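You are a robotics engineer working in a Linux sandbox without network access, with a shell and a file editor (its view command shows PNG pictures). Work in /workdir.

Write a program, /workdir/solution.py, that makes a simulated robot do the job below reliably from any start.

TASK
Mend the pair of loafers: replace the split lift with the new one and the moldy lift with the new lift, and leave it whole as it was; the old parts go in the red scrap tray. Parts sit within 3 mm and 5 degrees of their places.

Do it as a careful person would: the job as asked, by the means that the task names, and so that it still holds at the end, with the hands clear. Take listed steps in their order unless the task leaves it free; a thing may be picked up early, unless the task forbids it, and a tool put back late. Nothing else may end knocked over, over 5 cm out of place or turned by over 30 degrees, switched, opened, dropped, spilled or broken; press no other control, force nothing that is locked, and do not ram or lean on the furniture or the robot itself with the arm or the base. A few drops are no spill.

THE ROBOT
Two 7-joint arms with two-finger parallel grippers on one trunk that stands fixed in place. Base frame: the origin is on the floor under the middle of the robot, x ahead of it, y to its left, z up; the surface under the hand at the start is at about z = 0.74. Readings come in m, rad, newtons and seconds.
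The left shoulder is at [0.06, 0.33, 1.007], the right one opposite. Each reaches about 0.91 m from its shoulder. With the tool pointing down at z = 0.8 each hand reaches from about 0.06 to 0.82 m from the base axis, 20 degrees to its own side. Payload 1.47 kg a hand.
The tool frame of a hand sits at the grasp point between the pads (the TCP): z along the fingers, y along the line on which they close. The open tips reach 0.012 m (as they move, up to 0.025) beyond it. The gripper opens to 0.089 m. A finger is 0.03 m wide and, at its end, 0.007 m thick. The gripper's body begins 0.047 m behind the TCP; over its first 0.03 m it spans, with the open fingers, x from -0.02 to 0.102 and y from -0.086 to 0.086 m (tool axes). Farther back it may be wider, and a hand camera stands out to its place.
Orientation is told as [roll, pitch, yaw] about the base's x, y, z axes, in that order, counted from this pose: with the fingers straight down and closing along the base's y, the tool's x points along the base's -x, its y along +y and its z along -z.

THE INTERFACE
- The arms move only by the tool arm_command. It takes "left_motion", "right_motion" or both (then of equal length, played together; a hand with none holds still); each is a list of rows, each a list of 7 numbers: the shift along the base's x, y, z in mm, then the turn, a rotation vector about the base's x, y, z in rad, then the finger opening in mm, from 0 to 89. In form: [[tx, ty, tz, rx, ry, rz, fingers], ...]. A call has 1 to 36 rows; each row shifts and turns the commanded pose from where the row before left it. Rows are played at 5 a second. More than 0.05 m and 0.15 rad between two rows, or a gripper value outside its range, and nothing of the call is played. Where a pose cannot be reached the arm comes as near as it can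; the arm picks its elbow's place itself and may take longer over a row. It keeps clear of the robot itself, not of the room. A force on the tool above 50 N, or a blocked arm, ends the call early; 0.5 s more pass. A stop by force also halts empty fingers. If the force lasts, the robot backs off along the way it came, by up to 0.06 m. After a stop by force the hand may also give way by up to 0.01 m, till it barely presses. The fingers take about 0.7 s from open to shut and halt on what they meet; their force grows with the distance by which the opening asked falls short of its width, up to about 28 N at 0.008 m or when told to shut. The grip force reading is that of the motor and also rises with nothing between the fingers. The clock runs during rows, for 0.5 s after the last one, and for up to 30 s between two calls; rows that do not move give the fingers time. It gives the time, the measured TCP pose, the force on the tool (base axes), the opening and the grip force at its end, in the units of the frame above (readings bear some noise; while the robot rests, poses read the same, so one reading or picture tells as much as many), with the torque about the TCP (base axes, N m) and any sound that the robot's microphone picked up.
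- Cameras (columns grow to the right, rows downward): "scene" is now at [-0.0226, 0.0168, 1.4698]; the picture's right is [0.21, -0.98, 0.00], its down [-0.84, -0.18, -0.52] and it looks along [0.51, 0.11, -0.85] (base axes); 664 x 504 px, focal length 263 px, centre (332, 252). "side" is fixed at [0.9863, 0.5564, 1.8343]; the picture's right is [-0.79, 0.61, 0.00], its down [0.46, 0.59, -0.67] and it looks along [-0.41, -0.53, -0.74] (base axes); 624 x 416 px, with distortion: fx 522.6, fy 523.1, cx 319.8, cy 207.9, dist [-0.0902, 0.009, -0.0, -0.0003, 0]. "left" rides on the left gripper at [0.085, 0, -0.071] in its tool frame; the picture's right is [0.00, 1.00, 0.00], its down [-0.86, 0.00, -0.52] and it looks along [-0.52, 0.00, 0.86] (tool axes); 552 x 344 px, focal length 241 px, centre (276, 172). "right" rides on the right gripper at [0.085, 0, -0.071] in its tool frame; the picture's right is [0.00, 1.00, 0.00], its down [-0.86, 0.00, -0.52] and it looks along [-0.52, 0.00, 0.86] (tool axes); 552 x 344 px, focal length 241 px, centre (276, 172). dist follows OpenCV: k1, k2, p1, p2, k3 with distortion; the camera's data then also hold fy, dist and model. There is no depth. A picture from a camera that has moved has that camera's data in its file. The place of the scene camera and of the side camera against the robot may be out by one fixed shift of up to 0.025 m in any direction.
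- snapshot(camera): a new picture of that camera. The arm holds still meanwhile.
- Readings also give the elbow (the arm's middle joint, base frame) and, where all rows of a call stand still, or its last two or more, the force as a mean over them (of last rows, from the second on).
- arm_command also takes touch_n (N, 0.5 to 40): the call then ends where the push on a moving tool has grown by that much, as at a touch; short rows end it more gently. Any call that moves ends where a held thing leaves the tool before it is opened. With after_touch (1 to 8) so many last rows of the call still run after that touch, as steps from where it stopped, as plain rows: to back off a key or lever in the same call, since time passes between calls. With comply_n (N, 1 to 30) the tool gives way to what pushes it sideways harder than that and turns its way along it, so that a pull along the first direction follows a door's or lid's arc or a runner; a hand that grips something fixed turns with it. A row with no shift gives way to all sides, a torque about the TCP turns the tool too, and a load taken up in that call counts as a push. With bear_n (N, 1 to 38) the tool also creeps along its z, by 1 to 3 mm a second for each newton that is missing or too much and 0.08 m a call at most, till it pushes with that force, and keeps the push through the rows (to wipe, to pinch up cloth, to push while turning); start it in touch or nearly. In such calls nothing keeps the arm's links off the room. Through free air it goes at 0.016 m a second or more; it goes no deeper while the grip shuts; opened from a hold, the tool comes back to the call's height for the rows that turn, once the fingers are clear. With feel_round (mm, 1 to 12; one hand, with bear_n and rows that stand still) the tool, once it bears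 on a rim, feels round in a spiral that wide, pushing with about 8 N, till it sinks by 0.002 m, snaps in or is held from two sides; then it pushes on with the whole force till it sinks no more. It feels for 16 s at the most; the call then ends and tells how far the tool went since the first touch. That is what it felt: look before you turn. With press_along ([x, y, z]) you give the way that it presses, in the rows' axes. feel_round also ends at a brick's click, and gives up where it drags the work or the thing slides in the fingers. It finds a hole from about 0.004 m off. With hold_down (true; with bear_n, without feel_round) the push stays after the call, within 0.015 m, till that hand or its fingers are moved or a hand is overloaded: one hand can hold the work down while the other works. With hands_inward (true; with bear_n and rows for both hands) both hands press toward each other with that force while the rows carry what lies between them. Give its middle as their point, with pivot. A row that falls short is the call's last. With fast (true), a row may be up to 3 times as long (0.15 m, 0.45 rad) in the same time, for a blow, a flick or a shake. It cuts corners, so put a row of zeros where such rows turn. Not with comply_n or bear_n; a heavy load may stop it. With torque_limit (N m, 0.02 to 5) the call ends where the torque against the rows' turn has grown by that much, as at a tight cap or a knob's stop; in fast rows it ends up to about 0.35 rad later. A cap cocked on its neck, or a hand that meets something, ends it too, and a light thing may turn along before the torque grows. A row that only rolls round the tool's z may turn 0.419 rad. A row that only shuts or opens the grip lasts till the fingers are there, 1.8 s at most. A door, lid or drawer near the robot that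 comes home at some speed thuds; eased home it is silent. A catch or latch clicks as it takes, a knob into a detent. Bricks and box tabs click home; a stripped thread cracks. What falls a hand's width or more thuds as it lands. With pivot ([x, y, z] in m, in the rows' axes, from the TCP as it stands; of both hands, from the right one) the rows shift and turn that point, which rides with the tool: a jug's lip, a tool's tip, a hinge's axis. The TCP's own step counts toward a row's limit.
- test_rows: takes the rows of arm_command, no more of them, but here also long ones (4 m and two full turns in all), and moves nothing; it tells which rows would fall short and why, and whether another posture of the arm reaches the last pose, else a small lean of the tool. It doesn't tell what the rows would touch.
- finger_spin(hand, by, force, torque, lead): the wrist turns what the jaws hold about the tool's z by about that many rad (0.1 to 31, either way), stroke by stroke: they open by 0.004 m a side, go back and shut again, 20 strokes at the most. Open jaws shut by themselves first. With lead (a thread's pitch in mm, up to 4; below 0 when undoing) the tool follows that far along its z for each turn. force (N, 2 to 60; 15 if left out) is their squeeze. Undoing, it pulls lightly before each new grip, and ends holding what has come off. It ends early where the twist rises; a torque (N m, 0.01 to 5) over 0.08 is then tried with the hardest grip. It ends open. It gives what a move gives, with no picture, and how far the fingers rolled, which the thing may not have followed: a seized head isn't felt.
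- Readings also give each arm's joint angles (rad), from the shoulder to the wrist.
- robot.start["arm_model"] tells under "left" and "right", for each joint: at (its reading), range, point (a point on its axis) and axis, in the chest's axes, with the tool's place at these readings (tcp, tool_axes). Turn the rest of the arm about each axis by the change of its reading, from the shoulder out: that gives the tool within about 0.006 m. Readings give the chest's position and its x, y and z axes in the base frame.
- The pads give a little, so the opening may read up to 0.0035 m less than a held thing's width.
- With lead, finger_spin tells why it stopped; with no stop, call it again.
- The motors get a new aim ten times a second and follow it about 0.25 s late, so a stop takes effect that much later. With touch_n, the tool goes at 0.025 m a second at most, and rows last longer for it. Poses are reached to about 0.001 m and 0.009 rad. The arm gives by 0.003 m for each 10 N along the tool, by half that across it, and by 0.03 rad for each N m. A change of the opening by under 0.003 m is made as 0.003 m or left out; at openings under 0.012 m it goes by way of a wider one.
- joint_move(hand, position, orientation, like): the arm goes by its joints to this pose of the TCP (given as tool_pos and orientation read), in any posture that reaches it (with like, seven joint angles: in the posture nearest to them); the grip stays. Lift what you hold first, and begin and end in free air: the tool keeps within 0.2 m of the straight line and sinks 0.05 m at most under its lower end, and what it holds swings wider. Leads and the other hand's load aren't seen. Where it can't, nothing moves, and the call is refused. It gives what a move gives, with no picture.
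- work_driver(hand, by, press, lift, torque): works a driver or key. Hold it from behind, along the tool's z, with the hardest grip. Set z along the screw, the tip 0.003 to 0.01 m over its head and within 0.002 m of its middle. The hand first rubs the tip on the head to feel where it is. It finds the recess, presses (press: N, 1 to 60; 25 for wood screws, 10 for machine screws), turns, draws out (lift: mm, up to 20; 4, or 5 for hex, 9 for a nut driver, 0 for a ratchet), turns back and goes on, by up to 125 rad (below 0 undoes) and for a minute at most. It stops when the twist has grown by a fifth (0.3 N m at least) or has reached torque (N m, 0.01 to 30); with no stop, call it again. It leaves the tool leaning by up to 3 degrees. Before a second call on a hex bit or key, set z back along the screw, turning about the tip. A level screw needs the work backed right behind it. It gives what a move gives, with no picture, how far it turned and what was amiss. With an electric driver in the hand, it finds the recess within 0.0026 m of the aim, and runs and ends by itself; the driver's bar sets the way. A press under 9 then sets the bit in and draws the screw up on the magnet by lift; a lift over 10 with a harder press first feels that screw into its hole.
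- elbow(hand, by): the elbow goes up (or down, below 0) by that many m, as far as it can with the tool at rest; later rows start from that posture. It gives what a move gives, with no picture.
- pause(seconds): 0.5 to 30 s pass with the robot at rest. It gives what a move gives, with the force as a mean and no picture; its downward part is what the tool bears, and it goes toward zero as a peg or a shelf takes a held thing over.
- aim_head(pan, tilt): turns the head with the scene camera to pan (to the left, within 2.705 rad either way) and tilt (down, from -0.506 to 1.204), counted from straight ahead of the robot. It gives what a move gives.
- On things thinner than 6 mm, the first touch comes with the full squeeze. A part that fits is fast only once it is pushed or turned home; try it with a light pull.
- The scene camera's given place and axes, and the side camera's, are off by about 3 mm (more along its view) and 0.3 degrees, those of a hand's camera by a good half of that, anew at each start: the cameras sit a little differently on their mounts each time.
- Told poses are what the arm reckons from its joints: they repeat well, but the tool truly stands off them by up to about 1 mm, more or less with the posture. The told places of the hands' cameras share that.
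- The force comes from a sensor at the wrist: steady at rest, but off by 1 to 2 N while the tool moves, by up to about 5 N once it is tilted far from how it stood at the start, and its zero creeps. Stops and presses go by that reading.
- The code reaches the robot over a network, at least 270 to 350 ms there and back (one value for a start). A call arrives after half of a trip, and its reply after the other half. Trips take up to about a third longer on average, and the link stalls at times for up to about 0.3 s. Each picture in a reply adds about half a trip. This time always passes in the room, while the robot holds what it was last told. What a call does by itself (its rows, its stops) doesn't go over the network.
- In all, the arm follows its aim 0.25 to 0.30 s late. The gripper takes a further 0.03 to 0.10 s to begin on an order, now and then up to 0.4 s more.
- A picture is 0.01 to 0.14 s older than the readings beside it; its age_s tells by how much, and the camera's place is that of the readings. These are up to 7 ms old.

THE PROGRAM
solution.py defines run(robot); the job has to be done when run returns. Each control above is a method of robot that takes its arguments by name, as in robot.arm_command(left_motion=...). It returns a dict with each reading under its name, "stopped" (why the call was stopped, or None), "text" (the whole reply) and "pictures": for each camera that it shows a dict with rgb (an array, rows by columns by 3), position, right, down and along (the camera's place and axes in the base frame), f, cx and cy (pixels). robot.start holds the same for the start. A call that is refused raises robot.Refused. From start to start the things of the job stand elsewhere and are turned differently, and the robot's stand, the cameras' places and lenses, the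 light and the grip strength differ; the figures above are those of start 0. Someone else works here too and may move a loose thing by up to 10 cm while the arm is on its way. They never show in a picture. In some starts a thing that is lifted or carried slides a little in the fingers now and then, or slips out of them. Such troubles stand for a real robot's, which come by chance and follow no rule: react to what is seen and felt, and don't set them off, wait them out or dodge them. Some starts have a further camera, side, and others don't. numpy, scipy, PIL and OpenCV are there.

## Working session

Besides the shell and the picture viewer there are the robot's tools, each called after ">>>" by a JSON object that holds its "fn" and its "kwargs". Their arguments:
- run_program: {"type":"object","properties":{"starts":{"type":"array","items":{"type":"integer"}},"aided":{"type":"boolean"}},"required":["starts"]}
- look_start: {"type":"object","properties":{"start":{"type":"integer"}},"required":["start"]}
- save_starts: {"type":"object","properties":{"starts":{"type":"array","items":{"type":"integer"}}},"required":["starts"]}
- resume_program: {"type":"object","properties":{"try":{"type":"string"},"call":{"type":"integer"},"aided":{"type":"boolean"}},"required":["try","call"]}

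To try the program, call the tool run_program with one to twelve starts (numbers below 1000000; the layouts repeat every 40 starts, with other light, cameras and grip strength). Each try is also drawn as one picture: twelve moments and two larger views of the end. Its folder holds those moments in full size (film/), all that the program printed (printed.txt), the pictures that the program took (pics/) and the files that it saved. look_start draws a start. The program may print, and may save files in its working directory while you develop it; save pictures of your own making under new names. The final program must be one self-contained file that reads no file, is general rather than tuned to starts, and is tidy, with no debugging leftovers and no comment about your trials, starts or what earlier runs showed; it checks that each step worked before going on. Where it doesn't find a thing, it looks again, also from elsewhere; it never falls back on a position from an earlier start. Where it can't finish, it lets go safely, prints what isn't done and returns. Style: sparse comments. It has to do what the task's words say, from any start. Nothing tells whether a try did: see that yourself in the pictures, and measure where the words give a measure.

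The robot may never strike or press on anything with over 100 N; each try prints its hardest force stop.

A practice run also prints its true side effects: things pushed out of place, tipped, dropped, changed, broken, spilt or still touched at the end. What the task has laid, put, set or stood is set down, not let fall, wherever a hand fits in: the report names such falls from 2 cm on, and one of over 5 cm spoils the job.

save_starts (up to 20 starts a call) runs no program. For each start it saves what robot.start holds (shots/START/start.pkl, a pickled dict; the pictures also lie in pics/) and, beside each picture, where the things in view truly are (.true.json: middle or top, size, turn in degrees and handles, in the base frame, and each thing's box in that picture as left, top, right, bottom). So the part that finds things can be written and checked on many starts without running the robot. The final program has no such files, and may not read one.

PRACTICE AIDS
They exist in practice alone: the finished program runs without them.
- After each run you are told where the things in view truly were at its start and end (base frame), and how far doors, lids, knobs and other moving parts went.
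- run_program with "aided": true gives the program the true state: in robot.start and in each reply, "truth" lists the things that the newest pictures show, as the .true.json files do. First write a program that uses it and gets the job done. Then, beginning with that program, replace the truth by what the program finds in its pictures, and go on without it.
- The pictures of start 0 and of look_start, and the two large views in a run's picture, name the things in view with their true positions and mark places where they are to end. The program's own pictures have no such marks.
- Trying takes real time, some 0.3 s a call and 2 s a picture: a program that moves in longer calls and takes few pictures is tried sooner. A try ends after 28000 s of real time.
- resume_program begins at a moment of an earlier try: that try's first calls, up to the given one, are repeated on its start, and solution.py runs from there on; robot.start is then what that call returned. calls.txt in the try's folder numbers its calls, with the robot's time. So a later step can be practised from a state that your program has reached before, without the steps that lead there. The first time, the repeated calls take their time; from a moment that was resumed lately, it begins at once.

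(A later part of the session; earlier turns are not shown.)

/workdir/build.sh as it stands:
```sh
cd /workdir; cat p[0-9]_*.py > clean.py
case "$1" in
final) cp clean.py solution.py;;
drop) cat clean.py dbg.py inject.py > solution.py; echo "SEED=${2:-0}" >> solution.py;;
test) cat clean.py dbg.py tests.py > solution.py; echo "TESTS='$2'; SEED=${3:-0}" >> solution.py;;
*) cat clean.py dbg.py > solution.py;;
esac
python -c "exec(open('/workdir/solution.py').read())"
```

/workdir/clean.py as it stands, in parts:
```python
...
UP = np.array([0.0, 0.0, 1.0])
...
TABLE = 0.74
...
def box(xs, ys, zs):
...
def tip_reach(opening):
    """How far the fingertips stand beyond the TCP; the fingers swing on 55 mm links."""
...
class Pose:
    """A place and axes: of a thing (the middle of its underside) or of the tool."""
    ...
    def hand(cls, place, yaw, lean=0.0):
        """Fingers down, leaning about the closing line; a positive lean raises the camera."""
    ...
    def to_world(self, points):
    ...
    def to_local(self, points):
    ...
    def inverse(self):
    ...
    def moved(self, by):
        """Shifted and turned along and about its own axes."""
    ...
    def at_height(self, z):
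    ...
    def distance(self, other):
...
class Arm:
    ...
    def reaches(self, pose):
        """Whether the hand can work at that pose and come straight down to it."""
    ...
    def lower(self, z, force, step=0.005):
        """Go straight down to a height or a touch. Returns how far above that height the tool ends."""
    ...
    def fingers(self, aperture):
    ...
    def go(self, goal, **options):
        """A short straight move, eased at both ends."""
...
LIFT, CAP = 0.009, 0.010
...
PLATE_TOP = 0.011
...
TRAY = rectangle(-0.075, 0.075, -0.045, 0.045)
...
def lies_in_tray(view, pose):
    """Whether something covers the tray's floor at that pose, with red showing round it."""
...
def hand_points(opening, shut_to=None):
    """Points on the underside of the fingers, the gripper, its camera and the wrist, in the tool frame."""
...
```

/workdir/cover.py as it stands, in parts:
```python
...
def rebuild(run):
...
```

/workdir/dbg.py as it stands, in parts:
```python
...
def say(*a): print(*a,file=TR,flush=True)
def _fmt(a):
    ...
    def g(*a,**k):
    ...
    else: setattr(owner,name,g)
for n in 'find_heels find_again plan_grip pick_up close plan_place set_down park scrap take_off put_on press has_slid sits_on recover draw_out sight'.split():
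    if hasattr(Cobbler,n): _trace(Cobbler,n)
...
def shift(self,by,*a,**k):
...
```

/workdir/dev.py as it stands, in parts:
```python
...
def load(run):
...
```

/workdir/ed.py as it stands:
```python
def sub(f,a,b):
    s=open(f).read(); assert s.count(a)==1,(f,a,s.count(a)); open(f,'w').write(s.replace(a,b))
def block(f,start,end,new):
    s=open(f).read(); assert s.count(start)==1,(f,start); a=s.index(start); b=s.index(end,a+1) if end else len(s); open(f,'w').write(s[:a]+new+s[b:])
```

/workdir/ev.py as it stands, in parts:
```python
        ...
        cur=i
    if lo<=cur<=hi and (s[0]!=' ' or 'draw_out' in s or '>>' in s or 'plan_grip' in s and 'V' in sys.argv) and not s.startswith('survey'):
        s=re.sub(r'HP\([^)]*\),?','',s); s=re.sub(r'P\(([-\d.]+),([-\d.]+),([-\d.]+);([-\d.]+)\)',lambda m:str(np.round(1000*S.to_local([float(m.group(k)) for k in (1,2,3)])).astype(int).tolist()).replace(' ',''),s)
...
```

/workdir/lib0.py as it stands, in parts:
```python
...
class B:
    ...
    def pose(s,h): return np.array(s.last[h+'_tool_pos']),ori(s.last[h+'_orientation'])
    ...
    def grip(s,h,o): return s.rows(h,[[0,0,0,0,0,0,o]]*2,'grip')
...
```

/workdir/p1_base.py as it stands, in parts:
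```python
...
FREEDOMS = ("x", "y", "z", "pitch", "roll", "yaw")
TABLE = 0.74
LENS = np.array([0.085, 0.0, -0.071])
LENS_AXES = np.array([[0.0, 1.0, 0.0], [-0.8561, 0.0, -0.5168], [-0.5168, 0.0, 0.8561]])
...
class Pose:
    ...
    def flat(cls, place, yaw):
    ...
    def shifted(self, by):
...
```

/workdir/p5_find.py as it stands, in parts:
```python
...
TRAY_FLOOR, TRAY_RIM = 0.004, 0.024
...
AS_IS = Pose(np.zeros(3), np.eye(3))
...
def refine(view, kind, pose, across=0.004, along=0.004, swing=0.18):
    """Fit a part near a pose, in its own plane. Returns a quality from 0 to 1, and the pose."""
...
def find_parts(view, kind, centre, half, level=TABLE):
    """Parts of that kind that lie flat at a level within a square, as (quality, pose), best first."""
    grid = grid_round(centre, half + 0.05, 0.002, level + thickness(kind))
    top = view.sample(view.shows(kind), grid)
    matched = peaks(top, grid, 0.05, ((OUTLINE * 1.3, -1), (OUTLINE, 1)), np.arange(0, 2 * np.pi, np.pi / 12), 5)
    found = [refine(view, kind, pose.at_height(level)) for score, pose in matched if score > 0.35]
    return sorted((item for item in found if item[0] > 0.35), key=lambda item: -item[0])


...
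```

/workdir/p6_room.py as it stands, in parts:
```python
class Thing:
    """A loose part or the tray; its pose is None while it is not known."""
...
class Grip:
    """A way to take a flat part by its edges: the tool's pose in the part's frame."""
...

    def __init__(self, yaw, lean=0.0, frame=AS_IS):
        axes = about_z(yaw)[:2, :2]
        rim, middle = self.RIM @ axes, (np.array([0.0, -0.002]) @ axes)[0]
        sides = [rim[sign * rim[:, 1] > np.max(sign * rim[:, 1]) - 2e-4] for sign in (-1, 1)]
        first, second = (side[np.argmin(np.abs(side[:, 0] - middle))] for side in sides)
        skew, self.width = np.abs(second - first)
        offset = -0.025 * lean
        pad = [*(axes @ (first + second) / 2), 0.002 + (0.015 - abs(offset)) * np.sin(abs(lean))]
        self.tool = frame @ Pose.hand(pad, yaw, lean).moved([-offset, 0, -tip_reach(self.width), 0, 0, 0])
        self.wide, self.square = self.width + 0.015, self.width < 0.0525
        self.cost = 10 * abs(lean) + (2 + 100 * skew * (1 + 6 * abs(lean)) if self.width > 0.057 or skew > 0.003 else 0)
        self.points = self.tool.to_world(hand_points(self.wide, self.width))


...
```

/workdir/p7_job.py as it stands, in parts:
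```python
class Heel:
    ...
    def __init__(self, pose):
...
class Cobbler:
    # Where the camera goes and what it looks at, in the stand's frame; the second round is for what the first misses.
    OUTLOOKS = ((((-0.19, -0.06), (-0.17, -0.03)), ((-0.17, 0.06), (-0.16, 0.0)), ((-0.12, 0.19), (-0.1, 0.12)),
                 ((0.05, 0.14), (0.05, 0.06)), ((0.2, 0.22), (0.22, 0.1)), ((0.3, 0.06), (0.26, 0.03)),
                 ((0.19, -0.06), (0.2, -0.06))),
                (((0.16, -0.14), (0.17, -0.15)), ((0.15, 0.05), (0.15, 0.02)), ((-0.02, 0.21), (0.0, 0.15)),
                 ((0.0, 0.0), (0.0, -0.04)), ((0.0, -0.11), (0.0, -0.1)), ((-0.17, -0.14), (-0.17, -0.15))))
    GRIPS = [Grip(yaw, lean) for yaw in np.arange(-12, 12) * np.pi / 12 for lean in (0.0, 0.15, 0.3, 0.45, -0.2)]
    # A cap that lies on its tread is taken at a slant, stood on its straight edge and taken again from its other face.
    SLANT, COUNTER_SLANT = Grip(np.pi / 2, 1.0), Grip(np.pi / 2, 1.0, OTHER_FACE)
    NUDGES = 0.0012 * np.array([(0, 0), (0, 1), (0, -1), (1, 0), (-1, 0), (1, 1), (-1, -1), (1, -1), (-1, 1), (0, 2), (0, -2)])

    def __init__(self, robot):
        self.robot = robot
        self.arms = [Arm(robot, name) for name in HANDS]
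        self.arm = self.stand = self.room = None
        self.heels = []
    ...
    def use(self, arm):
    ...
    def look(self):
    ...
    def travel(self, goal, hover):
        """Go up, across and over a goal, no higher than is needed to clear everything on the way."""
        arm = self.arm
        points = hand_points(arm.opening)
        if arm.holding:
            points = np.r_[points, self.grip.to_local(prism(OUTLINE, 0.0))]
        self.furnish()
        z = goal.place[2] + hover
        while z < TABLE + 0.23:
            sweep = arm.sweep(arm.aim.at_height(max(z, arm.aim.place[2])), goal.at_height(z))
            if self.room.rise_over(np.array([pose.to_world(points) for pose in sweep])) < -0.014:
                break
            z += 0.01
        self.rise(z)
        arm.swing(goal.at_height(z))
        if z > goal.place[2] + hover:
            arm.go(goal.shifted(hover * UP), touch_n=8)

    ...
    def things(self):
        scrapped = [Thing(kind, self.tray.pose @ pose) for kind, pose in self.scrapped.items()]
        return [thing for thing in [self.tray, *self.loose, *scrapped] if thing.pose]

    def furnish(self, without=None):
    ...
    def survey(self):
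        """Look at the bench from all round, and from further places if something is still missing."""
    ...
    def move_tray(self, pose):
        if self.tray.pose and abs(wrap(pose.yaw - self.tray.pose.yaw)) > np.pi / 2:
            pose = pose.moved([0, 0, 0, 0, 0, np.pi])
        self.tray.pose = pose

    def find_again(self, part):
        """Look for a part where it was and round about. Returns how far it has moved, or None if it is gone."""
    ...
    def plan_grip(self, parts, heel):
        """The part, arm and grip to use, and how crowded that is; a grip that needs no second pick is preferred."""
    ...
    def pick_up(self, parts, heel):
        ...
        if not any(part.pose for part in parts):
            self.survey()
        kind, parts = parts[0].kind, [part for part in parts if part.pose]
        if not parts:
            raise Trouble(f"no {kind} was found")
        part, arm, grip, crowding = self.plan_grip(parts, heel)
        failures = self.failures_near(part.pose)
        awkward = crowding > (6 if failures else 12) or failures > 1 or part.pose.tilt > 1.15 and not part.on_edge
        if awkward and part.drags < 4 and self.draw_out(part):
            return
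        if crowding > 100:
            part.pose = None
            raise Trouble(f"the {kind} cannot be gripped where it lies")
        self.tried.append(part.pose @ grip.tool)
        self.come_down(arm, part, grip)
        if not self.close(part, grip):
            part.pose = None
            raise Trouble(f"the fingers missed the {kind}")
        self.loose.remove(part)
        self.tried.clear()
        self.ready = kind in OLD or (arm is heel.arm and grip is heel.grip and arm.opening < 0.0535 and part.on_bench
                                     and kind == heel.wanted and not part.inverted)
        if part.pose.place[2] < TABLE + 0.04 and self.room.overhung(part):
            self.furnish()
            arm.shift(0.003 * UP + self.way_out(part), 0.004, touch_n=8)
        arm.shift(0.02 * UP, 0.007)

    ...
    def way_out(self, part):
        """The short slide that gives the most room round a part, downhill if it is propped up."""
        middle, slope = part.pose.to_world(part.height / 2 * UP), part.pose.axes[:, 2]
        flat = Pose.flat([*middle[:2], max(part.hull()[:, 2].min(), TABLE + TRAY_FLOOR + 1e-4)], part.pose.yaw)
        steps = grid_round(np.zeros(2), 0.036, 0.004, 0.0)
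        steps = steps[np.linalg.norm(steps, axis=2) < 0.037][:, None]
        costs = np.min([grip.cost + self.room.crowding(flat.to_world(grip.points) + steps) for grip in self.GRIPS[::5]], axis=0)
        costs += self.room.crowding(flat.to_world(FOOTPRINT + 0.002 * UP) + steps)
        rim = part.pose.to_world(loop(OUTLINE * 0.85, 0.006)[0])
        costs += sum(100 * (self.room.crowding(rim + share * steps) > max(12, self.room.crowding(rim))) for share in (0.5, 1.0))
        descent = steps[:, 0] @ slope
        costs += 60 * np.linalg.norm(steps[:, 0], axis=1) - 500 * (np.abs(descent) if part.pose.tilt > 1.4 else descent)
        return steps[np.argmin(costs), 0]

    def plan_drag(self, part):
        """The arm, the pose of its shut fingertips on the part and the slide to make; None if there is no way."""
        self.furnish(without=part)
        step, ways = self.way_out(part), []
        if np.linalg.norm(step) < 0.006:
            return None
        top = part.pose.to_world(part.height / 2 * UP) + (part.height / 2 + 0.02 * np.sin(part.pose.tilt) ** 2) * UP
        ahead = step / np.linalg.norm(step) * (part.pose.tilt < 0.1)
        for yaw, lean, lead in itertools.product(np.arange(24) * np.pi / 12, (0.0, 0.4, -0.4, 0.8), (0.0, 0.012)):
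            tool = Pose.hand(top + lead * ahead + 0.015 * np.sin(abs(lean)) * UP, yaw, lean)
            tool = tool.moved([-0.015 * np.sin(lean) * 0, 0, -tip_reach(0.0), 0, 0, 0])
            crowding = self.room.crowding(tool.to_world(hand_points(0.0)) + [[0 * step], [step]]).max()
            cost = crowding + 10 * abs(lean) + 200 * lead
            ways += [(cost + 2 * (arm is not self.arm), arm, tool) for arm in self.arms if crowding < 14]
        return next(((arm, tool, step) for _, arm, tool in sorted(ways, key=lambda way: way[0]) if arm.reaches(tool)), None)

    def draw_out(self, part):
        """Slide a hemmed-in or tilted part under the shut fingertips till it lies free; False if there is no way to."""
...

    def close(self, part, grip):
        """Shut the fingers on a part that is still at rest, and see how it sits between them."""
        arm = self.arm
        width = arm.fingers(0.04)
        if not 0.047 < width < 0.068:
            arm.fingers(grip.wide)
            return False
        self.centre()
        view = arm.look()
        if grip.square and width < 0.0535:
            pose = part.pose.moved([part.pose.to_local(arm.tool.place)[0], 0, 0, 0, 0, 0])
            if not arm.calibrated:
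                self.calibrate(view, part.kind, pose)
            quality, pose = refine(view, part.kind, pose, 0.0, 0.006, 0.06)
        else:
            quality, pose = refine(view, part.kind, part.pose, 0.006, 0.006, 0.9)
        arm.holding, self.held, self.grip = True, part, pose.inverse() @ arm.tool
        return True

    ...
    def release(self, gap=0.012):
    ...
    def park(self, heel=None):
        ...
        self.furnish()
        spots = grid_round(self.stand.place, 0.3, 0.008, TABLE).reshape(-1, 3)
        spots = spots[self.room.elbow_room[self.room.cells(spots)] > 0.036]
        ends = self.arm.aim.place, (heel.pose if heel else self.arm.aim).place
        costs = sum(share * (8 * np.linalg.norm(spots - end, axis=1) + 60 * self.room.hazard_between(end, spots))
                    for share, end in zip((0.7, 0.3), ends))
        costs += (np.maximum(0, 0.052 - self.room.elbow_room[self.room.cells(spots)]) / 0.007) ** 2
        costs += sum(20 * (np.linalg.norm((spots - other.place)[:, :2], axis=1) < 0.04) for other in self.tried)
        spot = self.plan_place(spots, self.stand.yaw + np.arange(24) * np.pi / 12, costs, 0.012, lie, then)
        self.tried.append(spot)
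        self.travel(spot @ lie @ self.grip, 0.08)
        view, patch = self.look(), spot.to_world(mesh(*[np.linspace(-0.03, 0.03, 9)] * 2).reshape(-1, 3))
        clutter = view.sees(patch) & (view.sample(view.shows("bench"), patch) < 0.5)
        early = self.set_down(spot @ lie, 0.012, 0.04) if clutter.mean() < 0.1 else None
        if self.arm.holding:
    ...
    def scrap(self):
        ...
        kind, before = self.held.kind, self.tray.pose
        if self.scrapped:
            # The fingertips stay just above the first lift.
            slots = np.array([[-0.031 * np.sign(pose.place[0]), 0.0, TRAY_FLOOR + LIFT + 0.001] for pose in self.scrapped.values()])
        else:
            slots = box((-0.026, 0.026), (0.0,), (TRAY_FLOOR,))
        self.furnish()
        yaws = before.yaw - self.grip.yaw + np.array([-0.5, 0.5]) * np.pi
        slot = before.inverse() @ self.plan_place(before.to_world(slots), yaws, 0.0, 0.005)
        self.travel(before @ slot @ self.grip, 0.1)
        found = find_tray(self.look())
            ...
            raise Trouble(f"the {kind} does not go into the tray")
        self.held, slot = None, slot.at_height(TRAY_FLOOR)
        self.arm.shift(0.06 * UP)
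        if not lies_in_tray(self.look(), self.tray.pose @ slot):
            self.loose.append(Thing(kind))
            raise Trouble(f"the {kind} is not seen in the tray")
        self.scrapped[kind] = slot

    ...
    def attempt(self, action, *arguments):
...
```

View /workdir/v/a.png

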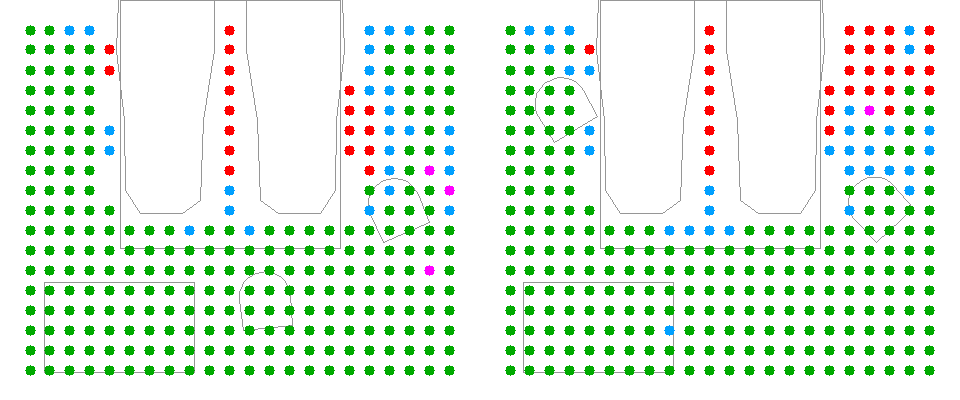

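```bash
cd /workdir && python - <<'E'
from ed import *
sub('p7_job.py','''(0.0, 0.4, -0.4, 0.8), (0.0, 0.012)):
            tool = Pose.hand(top + lead * ahead + 0.015 * np.sin(abs(lean)) * UP, yaw, lean)
            tool = tool.moved([-0.015 * np.sin(lean) * 0, 0, -tip_reach(0.0), 0, 0, 0])
''','''(0.0, 0.4, -0.4, 0.8), (0.0, 0.016)):
            tool = Pose.hand(top + lead * ahead, yaw, lean).moved([0.015 * np.sign(lean), 0, -tip_reach(0.0), 0, 0, 0])
''')
E
python ev.py 025_start63 66 116 V 2>&1 | cut -c1-150 | head -50; python - <<'E'
from dev import *
L=load('025_start63'); print(np.round(1000*Pose(*L[3]['stand']).to_local(L[60]['tray'][0])), Pose(*L[3]['stand']).yaw-Pose(*L[60]['tray']).yaw)
E
```

```text
park()  [t494 pic66]
take_off()  [t511 pic68]
DROP moldy lift 0.74 [-0.123  0.029  0.171] pic 69
   >> 516.0 thud None [-150,42,172] 0.0596 [ 0.4 -0.4 -0.1]
scrap !! a part slipped out of the right hand [t518 pic68]
      * brown lift [ 23 133   4] tilt 0
      * split lift [-164  -15    8] tilt 0
      * moldy lift [-141   63   18] tilt 23
recover()  [t543 pic76]
 plan_grip((moldy lift@[-139,60,19]),) -> (moldy lift@[-139,60,19],right,G(90,0.00),1.0000)  [t543 pic76]
   >> 570.4 None stopped in row 4 (right hand): the held thing left the tool; the commanded pose is now the measured one [-148,60,
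pick_up !! the fingers missed the moldy lift [t573 pic78]
      * moldy lift [-143   59    8] tilt 0
 plan_grip((moldy lift@[-145,61,4]),) -> (moldy lift@[-145,61,4],right,G(-180,0.45),122.0900)  [t590 pic85]
      * moldy lift [-157   55    8] tilt 0
 draw_out(moldy lift@[-155,53,4]) -> True  [t632 pic92]
pick_up((moldy lift@[-155,53,4]),)  [t632 pic92]
 plan_grip((moldy lift@[-155,53,4]),) -> (moldy lift@[-155,53,4],right,G(-90,-0.20),20.2500)  [t632 pic92]
 draw_out(moldy lift@[-155,53,4]) -> False  [t632 pic92]
pick_up !! something is in the way of the moldy lift [t659 pic94]
 plan_grip((moldy lift@[-157,53,4]),) -> (moldy lift@[-157,53,4],right,G(90,0.30),120.2500)  [t659 pic94]
      * moldy lift [-162   60    8] tilt 0
 draw_out(moldy lift@[-160,58,4]) -> True  [t691 pic101]
pick_up((moldy lift@[-160,58,4]),)  [t691 pic101]
 plan_grip((moldy lift@[-160,58,4]),) -> (moldy lift@[-160,58,4],right,G(-180,0.00),122.0900)  [t691 pic101]
 draw_out(moldy lift@[-160,58,4]) -> False  [t691 pic101]
pick_up !! the moldy lift cannot be gripped where it lies [t691 pic101]
 plan_grip((moldy lift@[-164,60,4]),) -> (moldy lift@[-164,60,4],right,G(-90,0.00),120.2500)  [t718 pic108]
 draw_out(moldy lift@[-164,60,4]) -> False  [t718 pic108]
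pick_up !! the moldy lift cannot be gripped where it lies [t718 pic108]
 plan_grip((new lift@[215,18,0]),) -> (new lift@[215,18,0],left,G(-90,-0.20),12.2500)  [t718 pic108]
      * new lift [208  35   4] tilt 0
 draw_out(new lift@[208,35,0]) -> True  [t768 pic115]
pick_up((new lift@[208,35,0]),)  [t768 pic115]
 plan_grip((new lift@[208,35,0]),) -> (new lift@[208,35,0],left,G(-90,0.00),0.4965)  [t768 pic115]
[-159.   16.    0.] -1.580396671853634
```

```bash
cd /workdir && python - <<'E'
from ed import *
sub('p6_room.py','def __init__(self, yaw, lean=0.0, frame=AS_IS):','def __init__(self, yaw, lean=0.0, frame=AS_IS, tight=False):')
sub('p6_room.py','''        self.wide, self.square = self.width + 0.015, self.width < 0.0525
        self.cost = 10 * abs(lean) + (2 + 100 * skew * (1 + 6 * abs(lean)) if self.width > 0.057 or skew > 0.003 else 0)
''','''        self.wide, self.square = self.width + (0.007 if tight else 0.015), self.width < 0.0525
        self.cost = 10 * abs(lean) + 5 * tight
        if self.width > 0.057 or skew > 0.003:
            self.cost += 2 + 100 * skew * (1 + 6 * abs(lean))
''')
sub('p7_job.py','''    GRIPS = [Grip(yaw, lean) for yaw in np.arange(-12, 12) * np.pi / 12 for lean in (0.0, 0.15, 0.3, 0.45, -0.2)]
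''','''    UPRIGHT = [Grip(yaw, tight=tight) for yaw in TURNS for tight in (False, True)]
    GRIPS = UPRIGHT + [Grip(yaw, lean) for yaw in TURNS for lean in (0.15, 0.3, 0.45, -0.2)]
''')
sub('p7_job.py','for grip in self.GRIPS[::5]]','for grip in self.UPRIGHT]')
sub('p7_job.py','itertools.product(np.arange(24) * np.pi / 12,','itertools.product(TURNS,')
sub('p7_job.py','self.stand.yaw + np.arange(24) * np.pi / 12','self.stand.yaw + TURNS')
sub('p5_find.py','np.arange(0, 2 * np.pi, np.pi / 12), 5)','TURNS, 5)')
sub('p1_base.py','TABLE = 0.74\n','TURNS = np.arange(-12, 12) * np.pi / 12\nTABLE = 0.74\n')
sub('p7_job.py','quality, pose = refine(view, part.kind, pose, 0.0, 0.006, 0.06)','pose = refine(view, part.kind, pose, 0.0, 0.006, 0.06)[1]')
sub('p7_job.py','quality, pose = refine(view, part.kind, part.pose, 0.006, 0.006, 0.9)','pose = refine(view, part.kind, part.pose, 0.006, 0.006, 0.9)[1]')
E
cat > t.py <<'E'
from cover import *
import cover
for run in ('025_start63','025_start49','025_start44'):
  c=rebuild(run); rng=np.random.default_rng(1)
  for first in (None,-.026):
    c.scrapped={'split lift':Pose.flat([first,0,TRAY_FLOOR],np.pi/2)} if first else {}
    out=[]
    for n in range(24):
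        p=c.tray.pose@Pose.flat([rng.uniform(.03 if first else -.044,.044),rng.uniform(-.014,.014),TRAY_FLOOR],rng.uniform(0,6.28))
        for k in range(5):
            part=Thing('moldy lift',p); _,a,g,cr=c.plan_grip([part],c.heels[0])
            if cr<=12: out.append(f'{k}{"t" if g.wide-g.width<.01 else ""}'); break
            plan=k<4 and c.plan_drag(part)
            if not plan: out.append(f'[{k}:{cr:.0f}]'); break
            p=p.shifted(plan[2])
    print(run,first,' '.join(out))
E
python t.py
```

```text
025_start63 None 0 1 1 1 0 0 0 0 1 0 0 0 1 1 0 0 1 0 1 0t 1 0 0 1
025_start63 -0.026 [1:46] [1:100] [1:120] [0:112] [1:112] [1:112] [0:120] [0:52] [0:22] [1:120] [0:20] [1:120] 1t 1t [0:120] [0:120] [0:125] [0:22] [1:20] [1:12] [1:12] [0:120] [0:12] [1:120]
025_start49 None 0 1 0 1 0 0 0 0 1 0 0 0 1 1 0 0 1 0 1 1 0t 0 0 1
025_start49 -0.026 [0:125] [1:112] [1:120] 1t [0:112] [0:20] [0:120] [1:112] [1:112] [1:112] [0:12] [0:12] 1t 1t [1:112] [1:112] 1t [1:112] 1t [0:42] 1t [1:42] [0:12] [0:12]
025_start44 None 0 1 0t 1 0 0 0t 0 1 0 0 0 1 1 0 0 1 0t 1 1 0t 0 0t 1
025_start44 -0.026 [0:120] [1:100] [0:120] [0:112] [1:12] [0:20] [0:120] [0:52] [1:12] [1:112] [0:12] [0:12] 1t 1t [0:120] [0:112] 1t [0:22] [1:20] [1:12] 1t [0:120] [0:12] [1:112]
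```

```bash
cd /workdir && ls runs/025_start63 | head -20; grep -l "side effects" -r runs --include=*.txt --include=*.json | head -3; cat tests.py; for r in 017_start22 021_start11 023_start3 024_start10 025_start67; do echo == $r; cat runs/$r/printed.txt | uniq -c | head -8; done
```

```text
calls.txt
film
film.png
log.pkl
pics
printed.txt
solution.py
trace.txt


import random
FAKE=[False]
_sh=shows_holes
def shows_holes(view,pose):
    if pose.axes[2,1]>.9: FAKE[0]=False
    r=FAKE[0] or _sh(view,pose); say('    holes',r); return r
def _run(robot):
    rng=random.Random(int(1e6*abs(robot.start['left_tool_pos'][0]))+SEED)
    c=Cobbler(robot); c.find_heels(); heel=c.heels[rng.random()<.4]
    if 'flip' in TESTS:
        c.attempt(c.take_off,heel); heel.spoilt=False; FAKE[0]=True
        c.attempt(c.park,heel); c.mend(heel); print('cap back on:',heel.mended)
    if 'drag' in TESTS:
      for rep in range(2):
        for _ in range(4):
            if not c.held: c.attempt(c.pick_up,[p for p in c.loose if p.kind=='new lift'],heel)
        for _ in range(200):
            if rep==0: spot=c.tray.pose.moved([rng.choice([-1,1])*rng.uniform(.034,.043),rng.uniform(-.012,.012),.032,0,0,rng.uniform(0,6.28)])
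            else: spot=c.tray.pose.moved([rng.uniform(-.06,.06),rng.choice([-1,1])*rng.uniform(.06,.076),.032,0,0,rng.uniform(0,6.28)])
            if (rep==0 or c.room.bare[c.room.cells(spot.place+1.4*(spot.place-c.tray.pose.place)*[1,1,0]/2)]>.5 or c.room.ground[c.room.cells(spot.place)]>0) and c.arm.reaches(spot@c.grip) and c.room.crowding(spot.to_world(c.grip.to_world(hand_points(.07))))<4: break
        else: continue
        c.travel(spot@c.grip,.0); c.release(); part=Thing('new lift'); c.loose.append(part); c.held=None; c.survey(); say('DROPPED',_fmt(part), part.pose and c.tray.pose.to_local(part.pose.place))
        for _ in range(8):
            if not c.held: c.attempt(c.pick_up,[part],heel)
        print('got it:',bool(c.held),'drags',part.drags)
        for _ in range(3):
            if c.held: c.attempt(c.park,heel)
    if 'prop' in TESTS:
        if rng.random()<.6: c.attempt(c.take_off,heel); heel.spoilt=False
        else: heel.missing=['new lift']; heel.spoilt=False; c.loose.pop(); c.survey(); c.loose=c.loose[:1]
        def fetch():
            for n in range(14):
                if c.held and c.arm.holding and (c.ready or n==0): return True
                c.attempt(c.step,heel)
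            return False
        for rep in range(3):
            if not fetch(): break
            c.furnish(); spot=None
            for _ in range(4000):
                p=c.stand.to_world([rng.uniform(-.24,.28),rng.uniform(-.05,.2),0]); cell=c.room.cells(p)
                if not 0<c.room.gaps[(1,*cell)]<.008 or c.room.tops[cell]>.07 or c.room.bare[c.room.cells(p+[[.05,0,0],[-.05,0,0],[0,.05,0],[0,-.05,0]])].sum()<1: continue
                s=Pose.flat(p+(c.room.tops[cell]+.02)*UP,rng.uniform(0,6.28))
                if c.arm.reaches(s@c.grip) and c.room.crowding(s.to_world(np.r_[FOOTPRINT,c.grip.to_world(hand_points(.07))]))<6: spot=s; break
            if not spot: break
            if not c.attempt(c.travel,spot@c.grip,.0): continue
            say('DROP',c.held.kind,0,np.round(c.stand.to_local(spot.place),3),'pic',len(LOG))
            c.release(); c.loose.append(Thing(c.held.kind)); c.held=None; c.ready=False; c.survey()
            ok=fetch(); print('got it:',ok)
            if not ok: break
    c.withdraw()
== 017_start22
      2 Setback: a part slipped out of the left hand.
      1 Setback: something is in the way of the heel cap.
      2 Setback: the heel cap is not where it was.
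      1 Setback: no heel cap was found within reach.
      1 Setback: the heel cap is not where it was.
      1 Setback: the right arm stopped on its way: stopped in row 6 (right hand): the force on the tool passed its limit at 50 N (the readings are from after the stop); the commanded pose is now the measured one.
      1 Setback: the heel cap is not where it was.
      1 Setback: the right arm stopped on its way: stopped in row 6 (right hand): the force on the tool passed its limit at 58 N (the readings are from after the stop); the commanded pose is now the measured one.
== 021_start11
      2 Setback: a part slipped out of the left hand.
      1 Setback: something is in the way of the split lift.
      1 Setback: a part slipped out of the left hand.
      1 Setback: the left arm stopped on its way: stopped (left hand): the force on the tool passed its limit at 63 N (the readings are from after the stop); the commanded pose is now the measured one.
      1 Setback: a part slipped out of the left hand.
      1 Setback: the heel cap is not where it was.
      8 Setback: the left arm stopped on its way: out of reach.
      1 Not done: the heel with the split lift is not mended; the heel with the moldy lift is not mended; the moldy lift was not set down in the tray.
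== 023_start3
      1 Setback: a part slipped out of the left hand.
      1 Setback: the split lift is not where it was.
      1 Setback: a part slipped out of the left hand.
      1 Setback: the fingers missed the new lift.
      3 Setback: a part slipped out of the left hand.
      1 Both loafers are mended and the old lifts are in the tray.
== 024_start10
== 025_start67
      3 Setback: a part slipped out of the left hand.
      1 Setback: the heel cap is not where it was.
      1 Setback: no heel cap was found.
      1 Setback: the heel cap is not where it was.
      5 Setback: no heel cap was found.
      1 Setback: the heel cap is not where it was.
      3 Setback: no heel cap was found.
      1 Not done: the heel with the moldy lift is not mended.cat: runs/024_start10/printed.txt: No such file or directory
```

```bash
cd /workdir && sed -i 's/for first in (None,-.026):/for first in (-.044,):/' t.py && python t.py
```

```text
025_start63 -0.044 1 [1:12] [1:12] 0t [0:120] [1:12] [0:20] [0:20] [1:12] 1 [1:12] 1 0 [0:12] 1t 1t 1t [1:12] 1t [1:12] [1:12] 1t [0:12] 1
025_start49 -0.044 [1:12] 1 1 0t [1:12] [1:12] [0:12] [0:12] 1t [1:12] 1 [1:12] [0:12] [0:12] [0:112] [1:12] [1:12] 1t [1:12] 1t 0 [1:12] [0:12] 1t
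025_start44 -0.044 [1:12] 1 [1:12] 1t 1t 1 1t [0:12] [1:12] 1t 1 [1:12] 0 [0:12] 1t 0t [1:12] 1t [1:12] [1:12] 0 [1:12] [0:12] [1:12]
```

```bash
cd /workdir && python - <<'E'
from ed import *
f='p7_job.py'
block(f,'    def plan_drag(self, part):','    def close(self','''    def plan_drag(self, part, step):
        """The arm and the pose of its shut fingertips with which to slide a part, or None."""
        self.furnish(without=part)
        top = part.pose.to_world(part.height / 2 * UP) + (part.height / 2 + 0.02 * np.sin(part.pose.tilt) ** 2) * UP
        ahead, ways = step / np.linalg.norm(step) * (part.pose.tilt < 0.1), []
        for yaw, lean, lead in itertools.product(TURNS, (0.0, 0.4, -0.4, 0.8), (0.0, 0.016)):
            tool = Pose.hand(top + lead * ahead, yaw, lean).moved([0.015 * np.sign(lean), 0, -tip_reach(0.0), 0, 0, 0])
            crowding = self.room.crowding(tool.to_world(hand_points(0.0)) + [[0 * step], [step]]).max()
            cost = crowding + 10 * abs(lean) + 200 * lead
            ways += [(cost + 2 * (arm is not self.arm), arm, tool) for arm in self.arms if crowding < 14]
        return next(((arm, tool) for _, arm, tool in sorted(ways, key=lambda way: way[0]) if arm.reaches(tool)), None)

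    def drag(self, part, step):
        """Slide a part under the shut fingertips and look at the bench again; False if there is no way to."""
        plan = part.drags < 4 and np.linalg.norm(step) > 0.006 and self.plan_drag(part, step)
        if not plan:
            return False
        arm, tool = plan
        self.use(arm)
        arm.fingers(0.0)
        self.travel(tool, 0.06)
        part.drags, part.pose = part.drags + 1, None if part in self.loose else part.pose.shifted(step)
        if 0.004 < arm.lower(tool.place[2] - 0.012, 3) < 0.05:
            arm.shift(step, 0.003, bear_n=4, press_along=[0.0, 0.0, -1.0])
        arm.shift(0.04 * UP)
        tray = self.tray.pose
        self.survey()
        part.drags += 4 * (self.tray.pose.distance(tray) > 0.008)
        return True

    def make_room(self, part):
        """Slide the lift that is already in the tray to the end wall, if another part has fallen in beside it."""
        tray = self.tray.pose
        if np.all(np.abs(tray.to_local(part.pose.place)[:2]) < TRAY[2]):
            for first in self.scrapped.values():
                x = tray.to_local(first.pose.place)[0]
                if self.drag(first, (0.043 * np.sign(x) - x) * tray.axes[:, 0]):
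                    return True
        return False

''')
sub(f,'if awkward and part.drags < 4 and self.draw_out(part):','if awkward and (self.make_room(part) or self.drag(part, self.way_out(part))):')
sub(f,'''            self.furnish()
            arm.shift(0.003 * UP + self.way_out(part)''','''            arm.shift(0.003 * UP + self.way_out(part)''')
sub(f,'''downhill if it is propped up."""
''','''downhill if it is propped up."""
        self.furnish(without=part)
''')
sub(f,'''        scrapped = [Thing(kind, self.tray.pose @ pose) for kind, pose in self.scrapped.items()]
        return [thing for thing in [self.tray, *self.loose, *scrapped] if thing.pose]
''','''        return [thing for thing in [self.tray, *self.loose, *self.scrapped.values()] if thing.pose]
''')
sub(f,'''        self.tray.pose = pose

''','''        for part in self.scrapped.values():
            part.pose = pose @ self.tray.pose.inverse() @ part.pose
        self.tray.pose = pose

''')
sub(f,'''        if self.scrapped:
            # The fingertips stay just above the first lift.
            slots = np.array([[-0.031 * np.sign(pose.place[0]), 0.0, TRAY_FLOOR + LIFT + 0.001] for pose in self.scrapped.values()])
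        else:
            slots = box((-0.026, 0.026), (0.0,), (TRAY_FLOOR,))
''','''        slots = box((-0.026, 0.026), (0.0,), (TRAY_FLOOR,))
        for first in self.scrapped.values():
            # The fingertips stay just above the first lift.
            slots = box((-0.031 * np.sign(before.to_local(first.pose.place)[0]),), (0.0,), (TRAY_FLOOR + LIFT + 0.001,))
''')
sub(f,'''        self.held, slot = None, slot.at_height(TRAY_FLOOR)
        self.arm.shift(0.06 * UP)
        if not lies_in_tray(self.look(), self.tray.pose @ slot):
''','''        self.held, pose = None, self.tray.pose @ slot.at_height(TRAY_FLOOR)
        self.arm.shift(0.06 * UP)
        if not lies_in_tray(self.look(), pose):
''')
sub(f,'self.scrapped[kind] = slot','self.scrapped[kind] = Thing(kind, pose)')
sub('dbg.py','recover draw_out sight','recover drag sight')
sub('ev.py',"'draw_out' in s","'drag(' in s")
sub('cover.py','''        plan=k<4 and c.plan_drag(part)
        if not plan: return 7 if cr<20 else 9
        p=Pose.flat(p.place+plan[2],p.yaw)''','''        step=c.way_out(part); plan=k<4 and np.linalg.norm(step)>.006 and c.plan_drag(part,step)
        if not plan: return 7 if cr<20 else 9
        p=Pose.flat(p.place+step,p.yaw)''')
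sub('tests.py',"    if 'prop' in TESTS:","""    if 'second' in TESTS:
        while not c.scrapped and c.attempt(c.step,heel): pass
        for rep in range(2):
            for _ in range(4):
                if not c.held: c.attempt(c.pick_up,[p for p in c.loose if p.kind=='new lift'],heel)
            side=-np.sign(c.tray.pose.to_local(list(c.scrapped.values())[0].pose.place)[0])
            for _ in range(2000):
                if rep==0: spot=c.tray.pose.moved([side*rng.uniform(.03,.043),rng.uniform(-.012,.012),.032,0,0,rng.uniform(0,6.28)])
                else: spot=c.stand.moved([rng.uniform(-.012,.012),rng.uniform(.02,.05),.15,0,0,rng.uniform(0,6.28)]); spot=spot if False else c.stand.moved([rng.uniform(-.01,.01),.072,.02,0,0,rng.uniform(0,6.28)])
                if c.arm.reaches(spot@c.grip) and c.room.crowding(spot.to_world(c.grip.to_world(hand_points(.07))))<8: break
            else: continue
            c.travel(spot@c.grip,.05); c.arm.go(spot@c.grip); c.release(); part=Thing('new lift',spot.at_height(TABLE+PLATE_TOP) if rep else None); c.loose.append(part); c.held=None
            if rep: print('pushed in:',c.drag(part,-.04*c.stand.axes[:,1])); part.drags=0
            else: c.survey()
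            say('DROPPED',_fmt(part), part.pose and c.stand.to_local(part.pose.place))
            for _ in range(8):
                if not c.held: c.attempt(c.pick_up,[part],heel)
            print('got it:',bool(c.held),'drags',part.drags)
            for _ in range(3):
                if c.held: c.attempt(c.park,heel)
    if 'prop' in TESTS:""")
E
sh build.sh test second 1 && python cover.py 025_start49 | tail -1
```

```text
025_start49 {0: 238, 1: 19, None: 111, 3: 1, 7: 5, 9: 22}
```

>>> {"fn": "run_program", "kwargs": {"starts": [49,63,44,52], "aided": true}}

```text
start 49: the program ran to its end; ended at 666 s after 333 calls; force stops 0; side effects: none; picture: runs/026_start49/film.png
truly, at the start (base frame, m): new lift middle [0.596, 0.092, 0.744], turned -6.0 degrees; brown lift middle [0.628, -0.038, 0.851], turned -180.0 degrees; new lift middle [0.726, -0.002, 0.744], turned -24.0 degrees; brown lift middle [0.492, -0.038, 0.851], turned -180.0 degrees; black heel cap middle [0.628, -0.038, 0.861], turned -180.0 degrees; black heel cap middle [0.492, -0.038, 0.861], turned -180.0 degrees; split lift middle [0.628, -0.038, 0.842], turned -180.0 degrees; moldy lift middle [0.492, -0.038, 0.842], turned -180.0 degrees; red scrap tray top [0.45, 0.12, 0.744], turned -180.0 degrees; red scrap tray middle [0.45, 0.12, 0.752], turned -180.0 degrees; leaflet middle [0.601, -0.367, 0.873], turned -179.0 degrees
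truly, at the end (base frame, m): new lift middle [0.59, 0.092, 0.744], turned -180.0 degrees; brown lift middle [0.628, -0.038, 0.851], turned -180.0 degrees; new lift middle [0.726, -0.002, 0.744], turned -24.0 degrees; brown lift middle [0.382, -0.084, 0.744], turned -105.0 degrees; black heel cap middle [0.628, -0.038, 0.861], turned -180.0 degrees; black heel cap middle [0.382, 0.01, 0.745], turned -165.0 degrees; split lift middle [0.628, -0.038, 0.842], turned -180.0 degrees; moldy lift middle [0.41, 0.122, 0.748], turned 179.0 degrees; red scrap tray top [0.452, 0.12, 0.744], turned -180.0 degrees; red scrap tray middle [0.452, 0.12, 0.752], turned -180.0 degrees; pink baby loafer middle [0.836, 0.105, 0.765], turned -176.0 degrees; medium post middle [0.845, -0.025, 0.778], turned -180.0 degrees; sign mast middle [0.865, -0.1, 0.834], turned 0.0 degrees; yellow baby slip-on shoe middle [0.914, 0.105, 0.77], turned -178.0 degrees; short post middle [0.9, -0.025, 0.768], turned -180.0 degrees; sign mast middle [0.93, -0.1, 0.834], turned -180.0 degrees
Setback: the fingers missed the new lift.
Setback: the new lift cannot be gripped where it lies.
Setback: the new lift cannot be gripped where it lies.
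Setback: something is in the way of the new lift.
got it: True drags 2
pushed in: True
got it: True drags 1

start 63: the program ran to its end; ended at 551 s after 286 calls; force stops 0; side effects: none; picture: runs/026_start63/film.png
truly, at the start (base frame, m): new lift middle [0.693, 0.166, 0.744], turned -66.0 degrees; brown lift middle [0.648, 0.028, 0.851], turned -135.0 degrees; new lift middle [0.541, 0.089, 0.744], turned 106.0 degrees; brown lift middle [0.552, -0.068, 0.851], turned -135.0 degrees; black heel cap middle [0.648, 0.028, 0.861], turned -135.0 degrees; black heel cap middle [0.552, -0.068, 0.861], turned -135.0 degrees; split lift middle [0.648, 0.028, 0.842], turned -135.0 degrees; moldy lift middle [0.552, -0.068, 0.842], turned -135.0 degrees; red scrap tray top [0.477, -0.119, 0.744], turned -44.0 degrees; red scrap tray middle [0.477, -0.119, 0.752], turned -44.0 degrees; pink baby loafer middle [0.694, 0.276, 0.765], turned -131.0 degrees
truly, at the end (base frame, m): new lift middle [0.501, -0.148, 0.748], turned -64.0 degrees; brown lift middle [0.648, 0.028, 0.851], turned -135.0 degrees; new lift middle [0.543, 0.128, 0.744], turned 0.0 degrees; brown lift middle [0.451, 0.104, 0.744], turned -135.0 degrees; black heel cap middle [0.648, 0.028, 0.861], turned -135.0 degrees; black heel cap middle [0.461, 0.022, 0.745], turned -135.0 degrees; split lift middle [0.648, 0.028, 0.842], turned -135.0 degrees; moldy lift middle [0.454, -0.093, 0.748], turned 136.0 degrees; red scrap tray top [0.482, -0.124, 0.744], turned -45.0 degrees; pink baby loafer middle [0.694, 0.276, 0.765], turned -131.0 degrees; medium post middle [0.792, 0.191, 0.778], turned -135.0 degrees; red scrap tray middle [0.482, -0.124, 0.752], turned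 -45.0 degrees; sign mast middle [0.859, 0.152, 0.834], turned 45.0 degrees; yellow baby slip-on shoe middle [0.749, 0.332, 0.77], turned -133.0 degrees; short post middle [0.831, 0.23, 0.768], turned -135.0 degrees; sign mast middle [0.905, 0.198, 0.834], turned -135.0 degrees
Setback: something is in the way of the new lift.
Setback: something is in the way of the new lift.
Setback: something is in the way of the new lift.
Setback: something is in the way of the new lift.
Setback: something is in the way of the new lift.
Setback: something is in the way of the new lift.
got it: False drags 1
pushed in: False
got it: True drags 0

start 44: the program crashed; ended at 94 s after 40 calls; force stops 0; side effects: heel new0 is still touched; picture: runs/026_start44/film.png
truly, at the start (base frame, m): new lift middle [0.694, 0.122, 0.744], turned 2.0 degrees; brown lift middle [0.648, 0.028, 0.851], turned -135.0 degrees; new lift middle [0.543, -0.17, 0.744], turned 15.0 degrees; brown lift middle [0.552, -0.068, 0.851], turned -135.0 degrees; black heel cap middle [0.648, 0.028, 0.861], turned -135.0 degrees; black heel cap middle [0.552, -0.068, 0.861], turned -135.0 degrees; split lift middle [0.648, 0.028, 0.842], turned -135.0 degrees; moldy lift middle [0.552, -0.068, 0.842], turned -135.0 degrees; red scrap tray top [0.41, 0.014, 0.744], turned -135.0 degrees; red scrap tray middle [0.41, 0.014, 0.752], turned -135.0 degrees
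truly, at the end (base frame, m): new lift middle [0.694, 0.122, 0.764], turned 3.0 degrees; brown lift middle [0.648, 0.028, 0.851], turned -135.0 degrees; new lift middle [0.543, -0.17, 0.744], turned 15.0 degrees; brown lift middle [0.552, -0.068, 0.851], turned -135.0 degrees; black heel cap middle [0.648, 0.028, 0.861], turned -135.0 degrees; black heel cap middle [0.552, -0.068, 0.861], turned -135.0 degrees; split lift middle [0.648, 0.028, 0.842], turned -135.0 degrees; moldy lift middle [0.552, -0.068, 0.842], turned -135.0 degrees; red scrap tray top [0.41, 0.014, 0.744], turned -135.0 degrees; medium post middle [0.792, 0.191, 0.778], turned -135.0 degrees; pink baby loafer middle [0.694, 0.276, 0.765], turned -131.0 degrees; sign mast middle [0.859, 0.152, 0.834], turned 45.0 degrees; short post middle [0.831, 0.23, 0.768], turned -135.0 degrees; yellow baby slip-on shoe middle [0.749, 0.332, 0.77], turned -133.0 degrees; long post middle [0.87, 0.269, 0.788], turned -135.0 degrees; sign mast middle [0.905, 0.198, 0.834], turned -135.0 degrees
Setback: the new lift is not where it was.
Traceback (most recent call last):
  File "solution.py", line 1610, in run
    try: _run(Spy(robot))
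         ~~~~^^^^^^^^^^^^
  File "solution.py", line 1646, in _run
    side=-np.sign(c.tray.pose.to_local(list(c.scrapped.values())[0].pose.place)[0])
                                       ~~~~~~~~~~~~~~~~~~~~~~~~~^^^
IndexError: list index out of range

start 52: the program ran to its end; ended at 684 s after 334 calls; force stops 0; side effects: none; picture: runs/026_start52/film.png
truly, at the start (base frame, m): new lift middle [0.313, -0.023, 0.744], turned 35.0 degrees; brown lift middle [0.528, -0.038, 0.851], turned 180.0 degrees; new lift middle [0.653, -0.125, 0.744], turned -133.0 degrees; brown lift middle [0.392, -0.038, 0.851], turned 180.0 degrees; black heel cap middle [0.528, -0.038, 0.861], turned 180.0 degrees; black heel cap middle [0.392, -0.038, 0.861], turned 180.0 degrees; split lift middle [0.528, -0.038, 0.842], turned 180.0 degrees; moldy lift middle [0.392, -0.038, 0.842], turned 180.0 degrees; red scrap tray top [0.461, 0.094, 0.744], turned 1.0 degrees; leaflet middle [0.543, -0.347, 0.873], turned -174.0 degrees; red scrap tray middle [0.461, 0.094, 0.752], turned 1.0 degrees
truly, at the end (base frame, m): new lift middle [0.288, 0.061, 0.744], turned -28.0 degrees; brown lift middle [0.6, 0.12, 0.744], turned -180.0 degrees; new lift middle [0.493, 0.109, 0.748], turned -82.0 degrees; brown lift middle [0.392, -0.038, 0.851], turned 180.0 degrees; black heel cap middle [0.632, 0.036, 0.745], turned -180.0 degrees; black heel cap middle [0.392, -0.038, 0.861], turned 180.0 degrees; split lift middle [0.425, 0.118, 0.748], turned 175.0 degrees; moldy lift middle [0.392, -0.038, 0.842], turned 180.0 degrees; red scrap tray top [0.468, 0.115, 0.744], turned -5.0 degrees; red scrap tray middle [0.468, 0.115, 0.752], turned -5.0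 degrees
Setback: something is in the way of the new lift.
Setback: something is in the way of the new lift.
Setback: the new lift cannot be gripped where it lies.
Setback: something is in the way of the new lift.
Setback: something is in the way of the new lift.
Setback: something is in the way of the new lift.
got it: False drags 1
pushed in: True
got it: True drags 6
```

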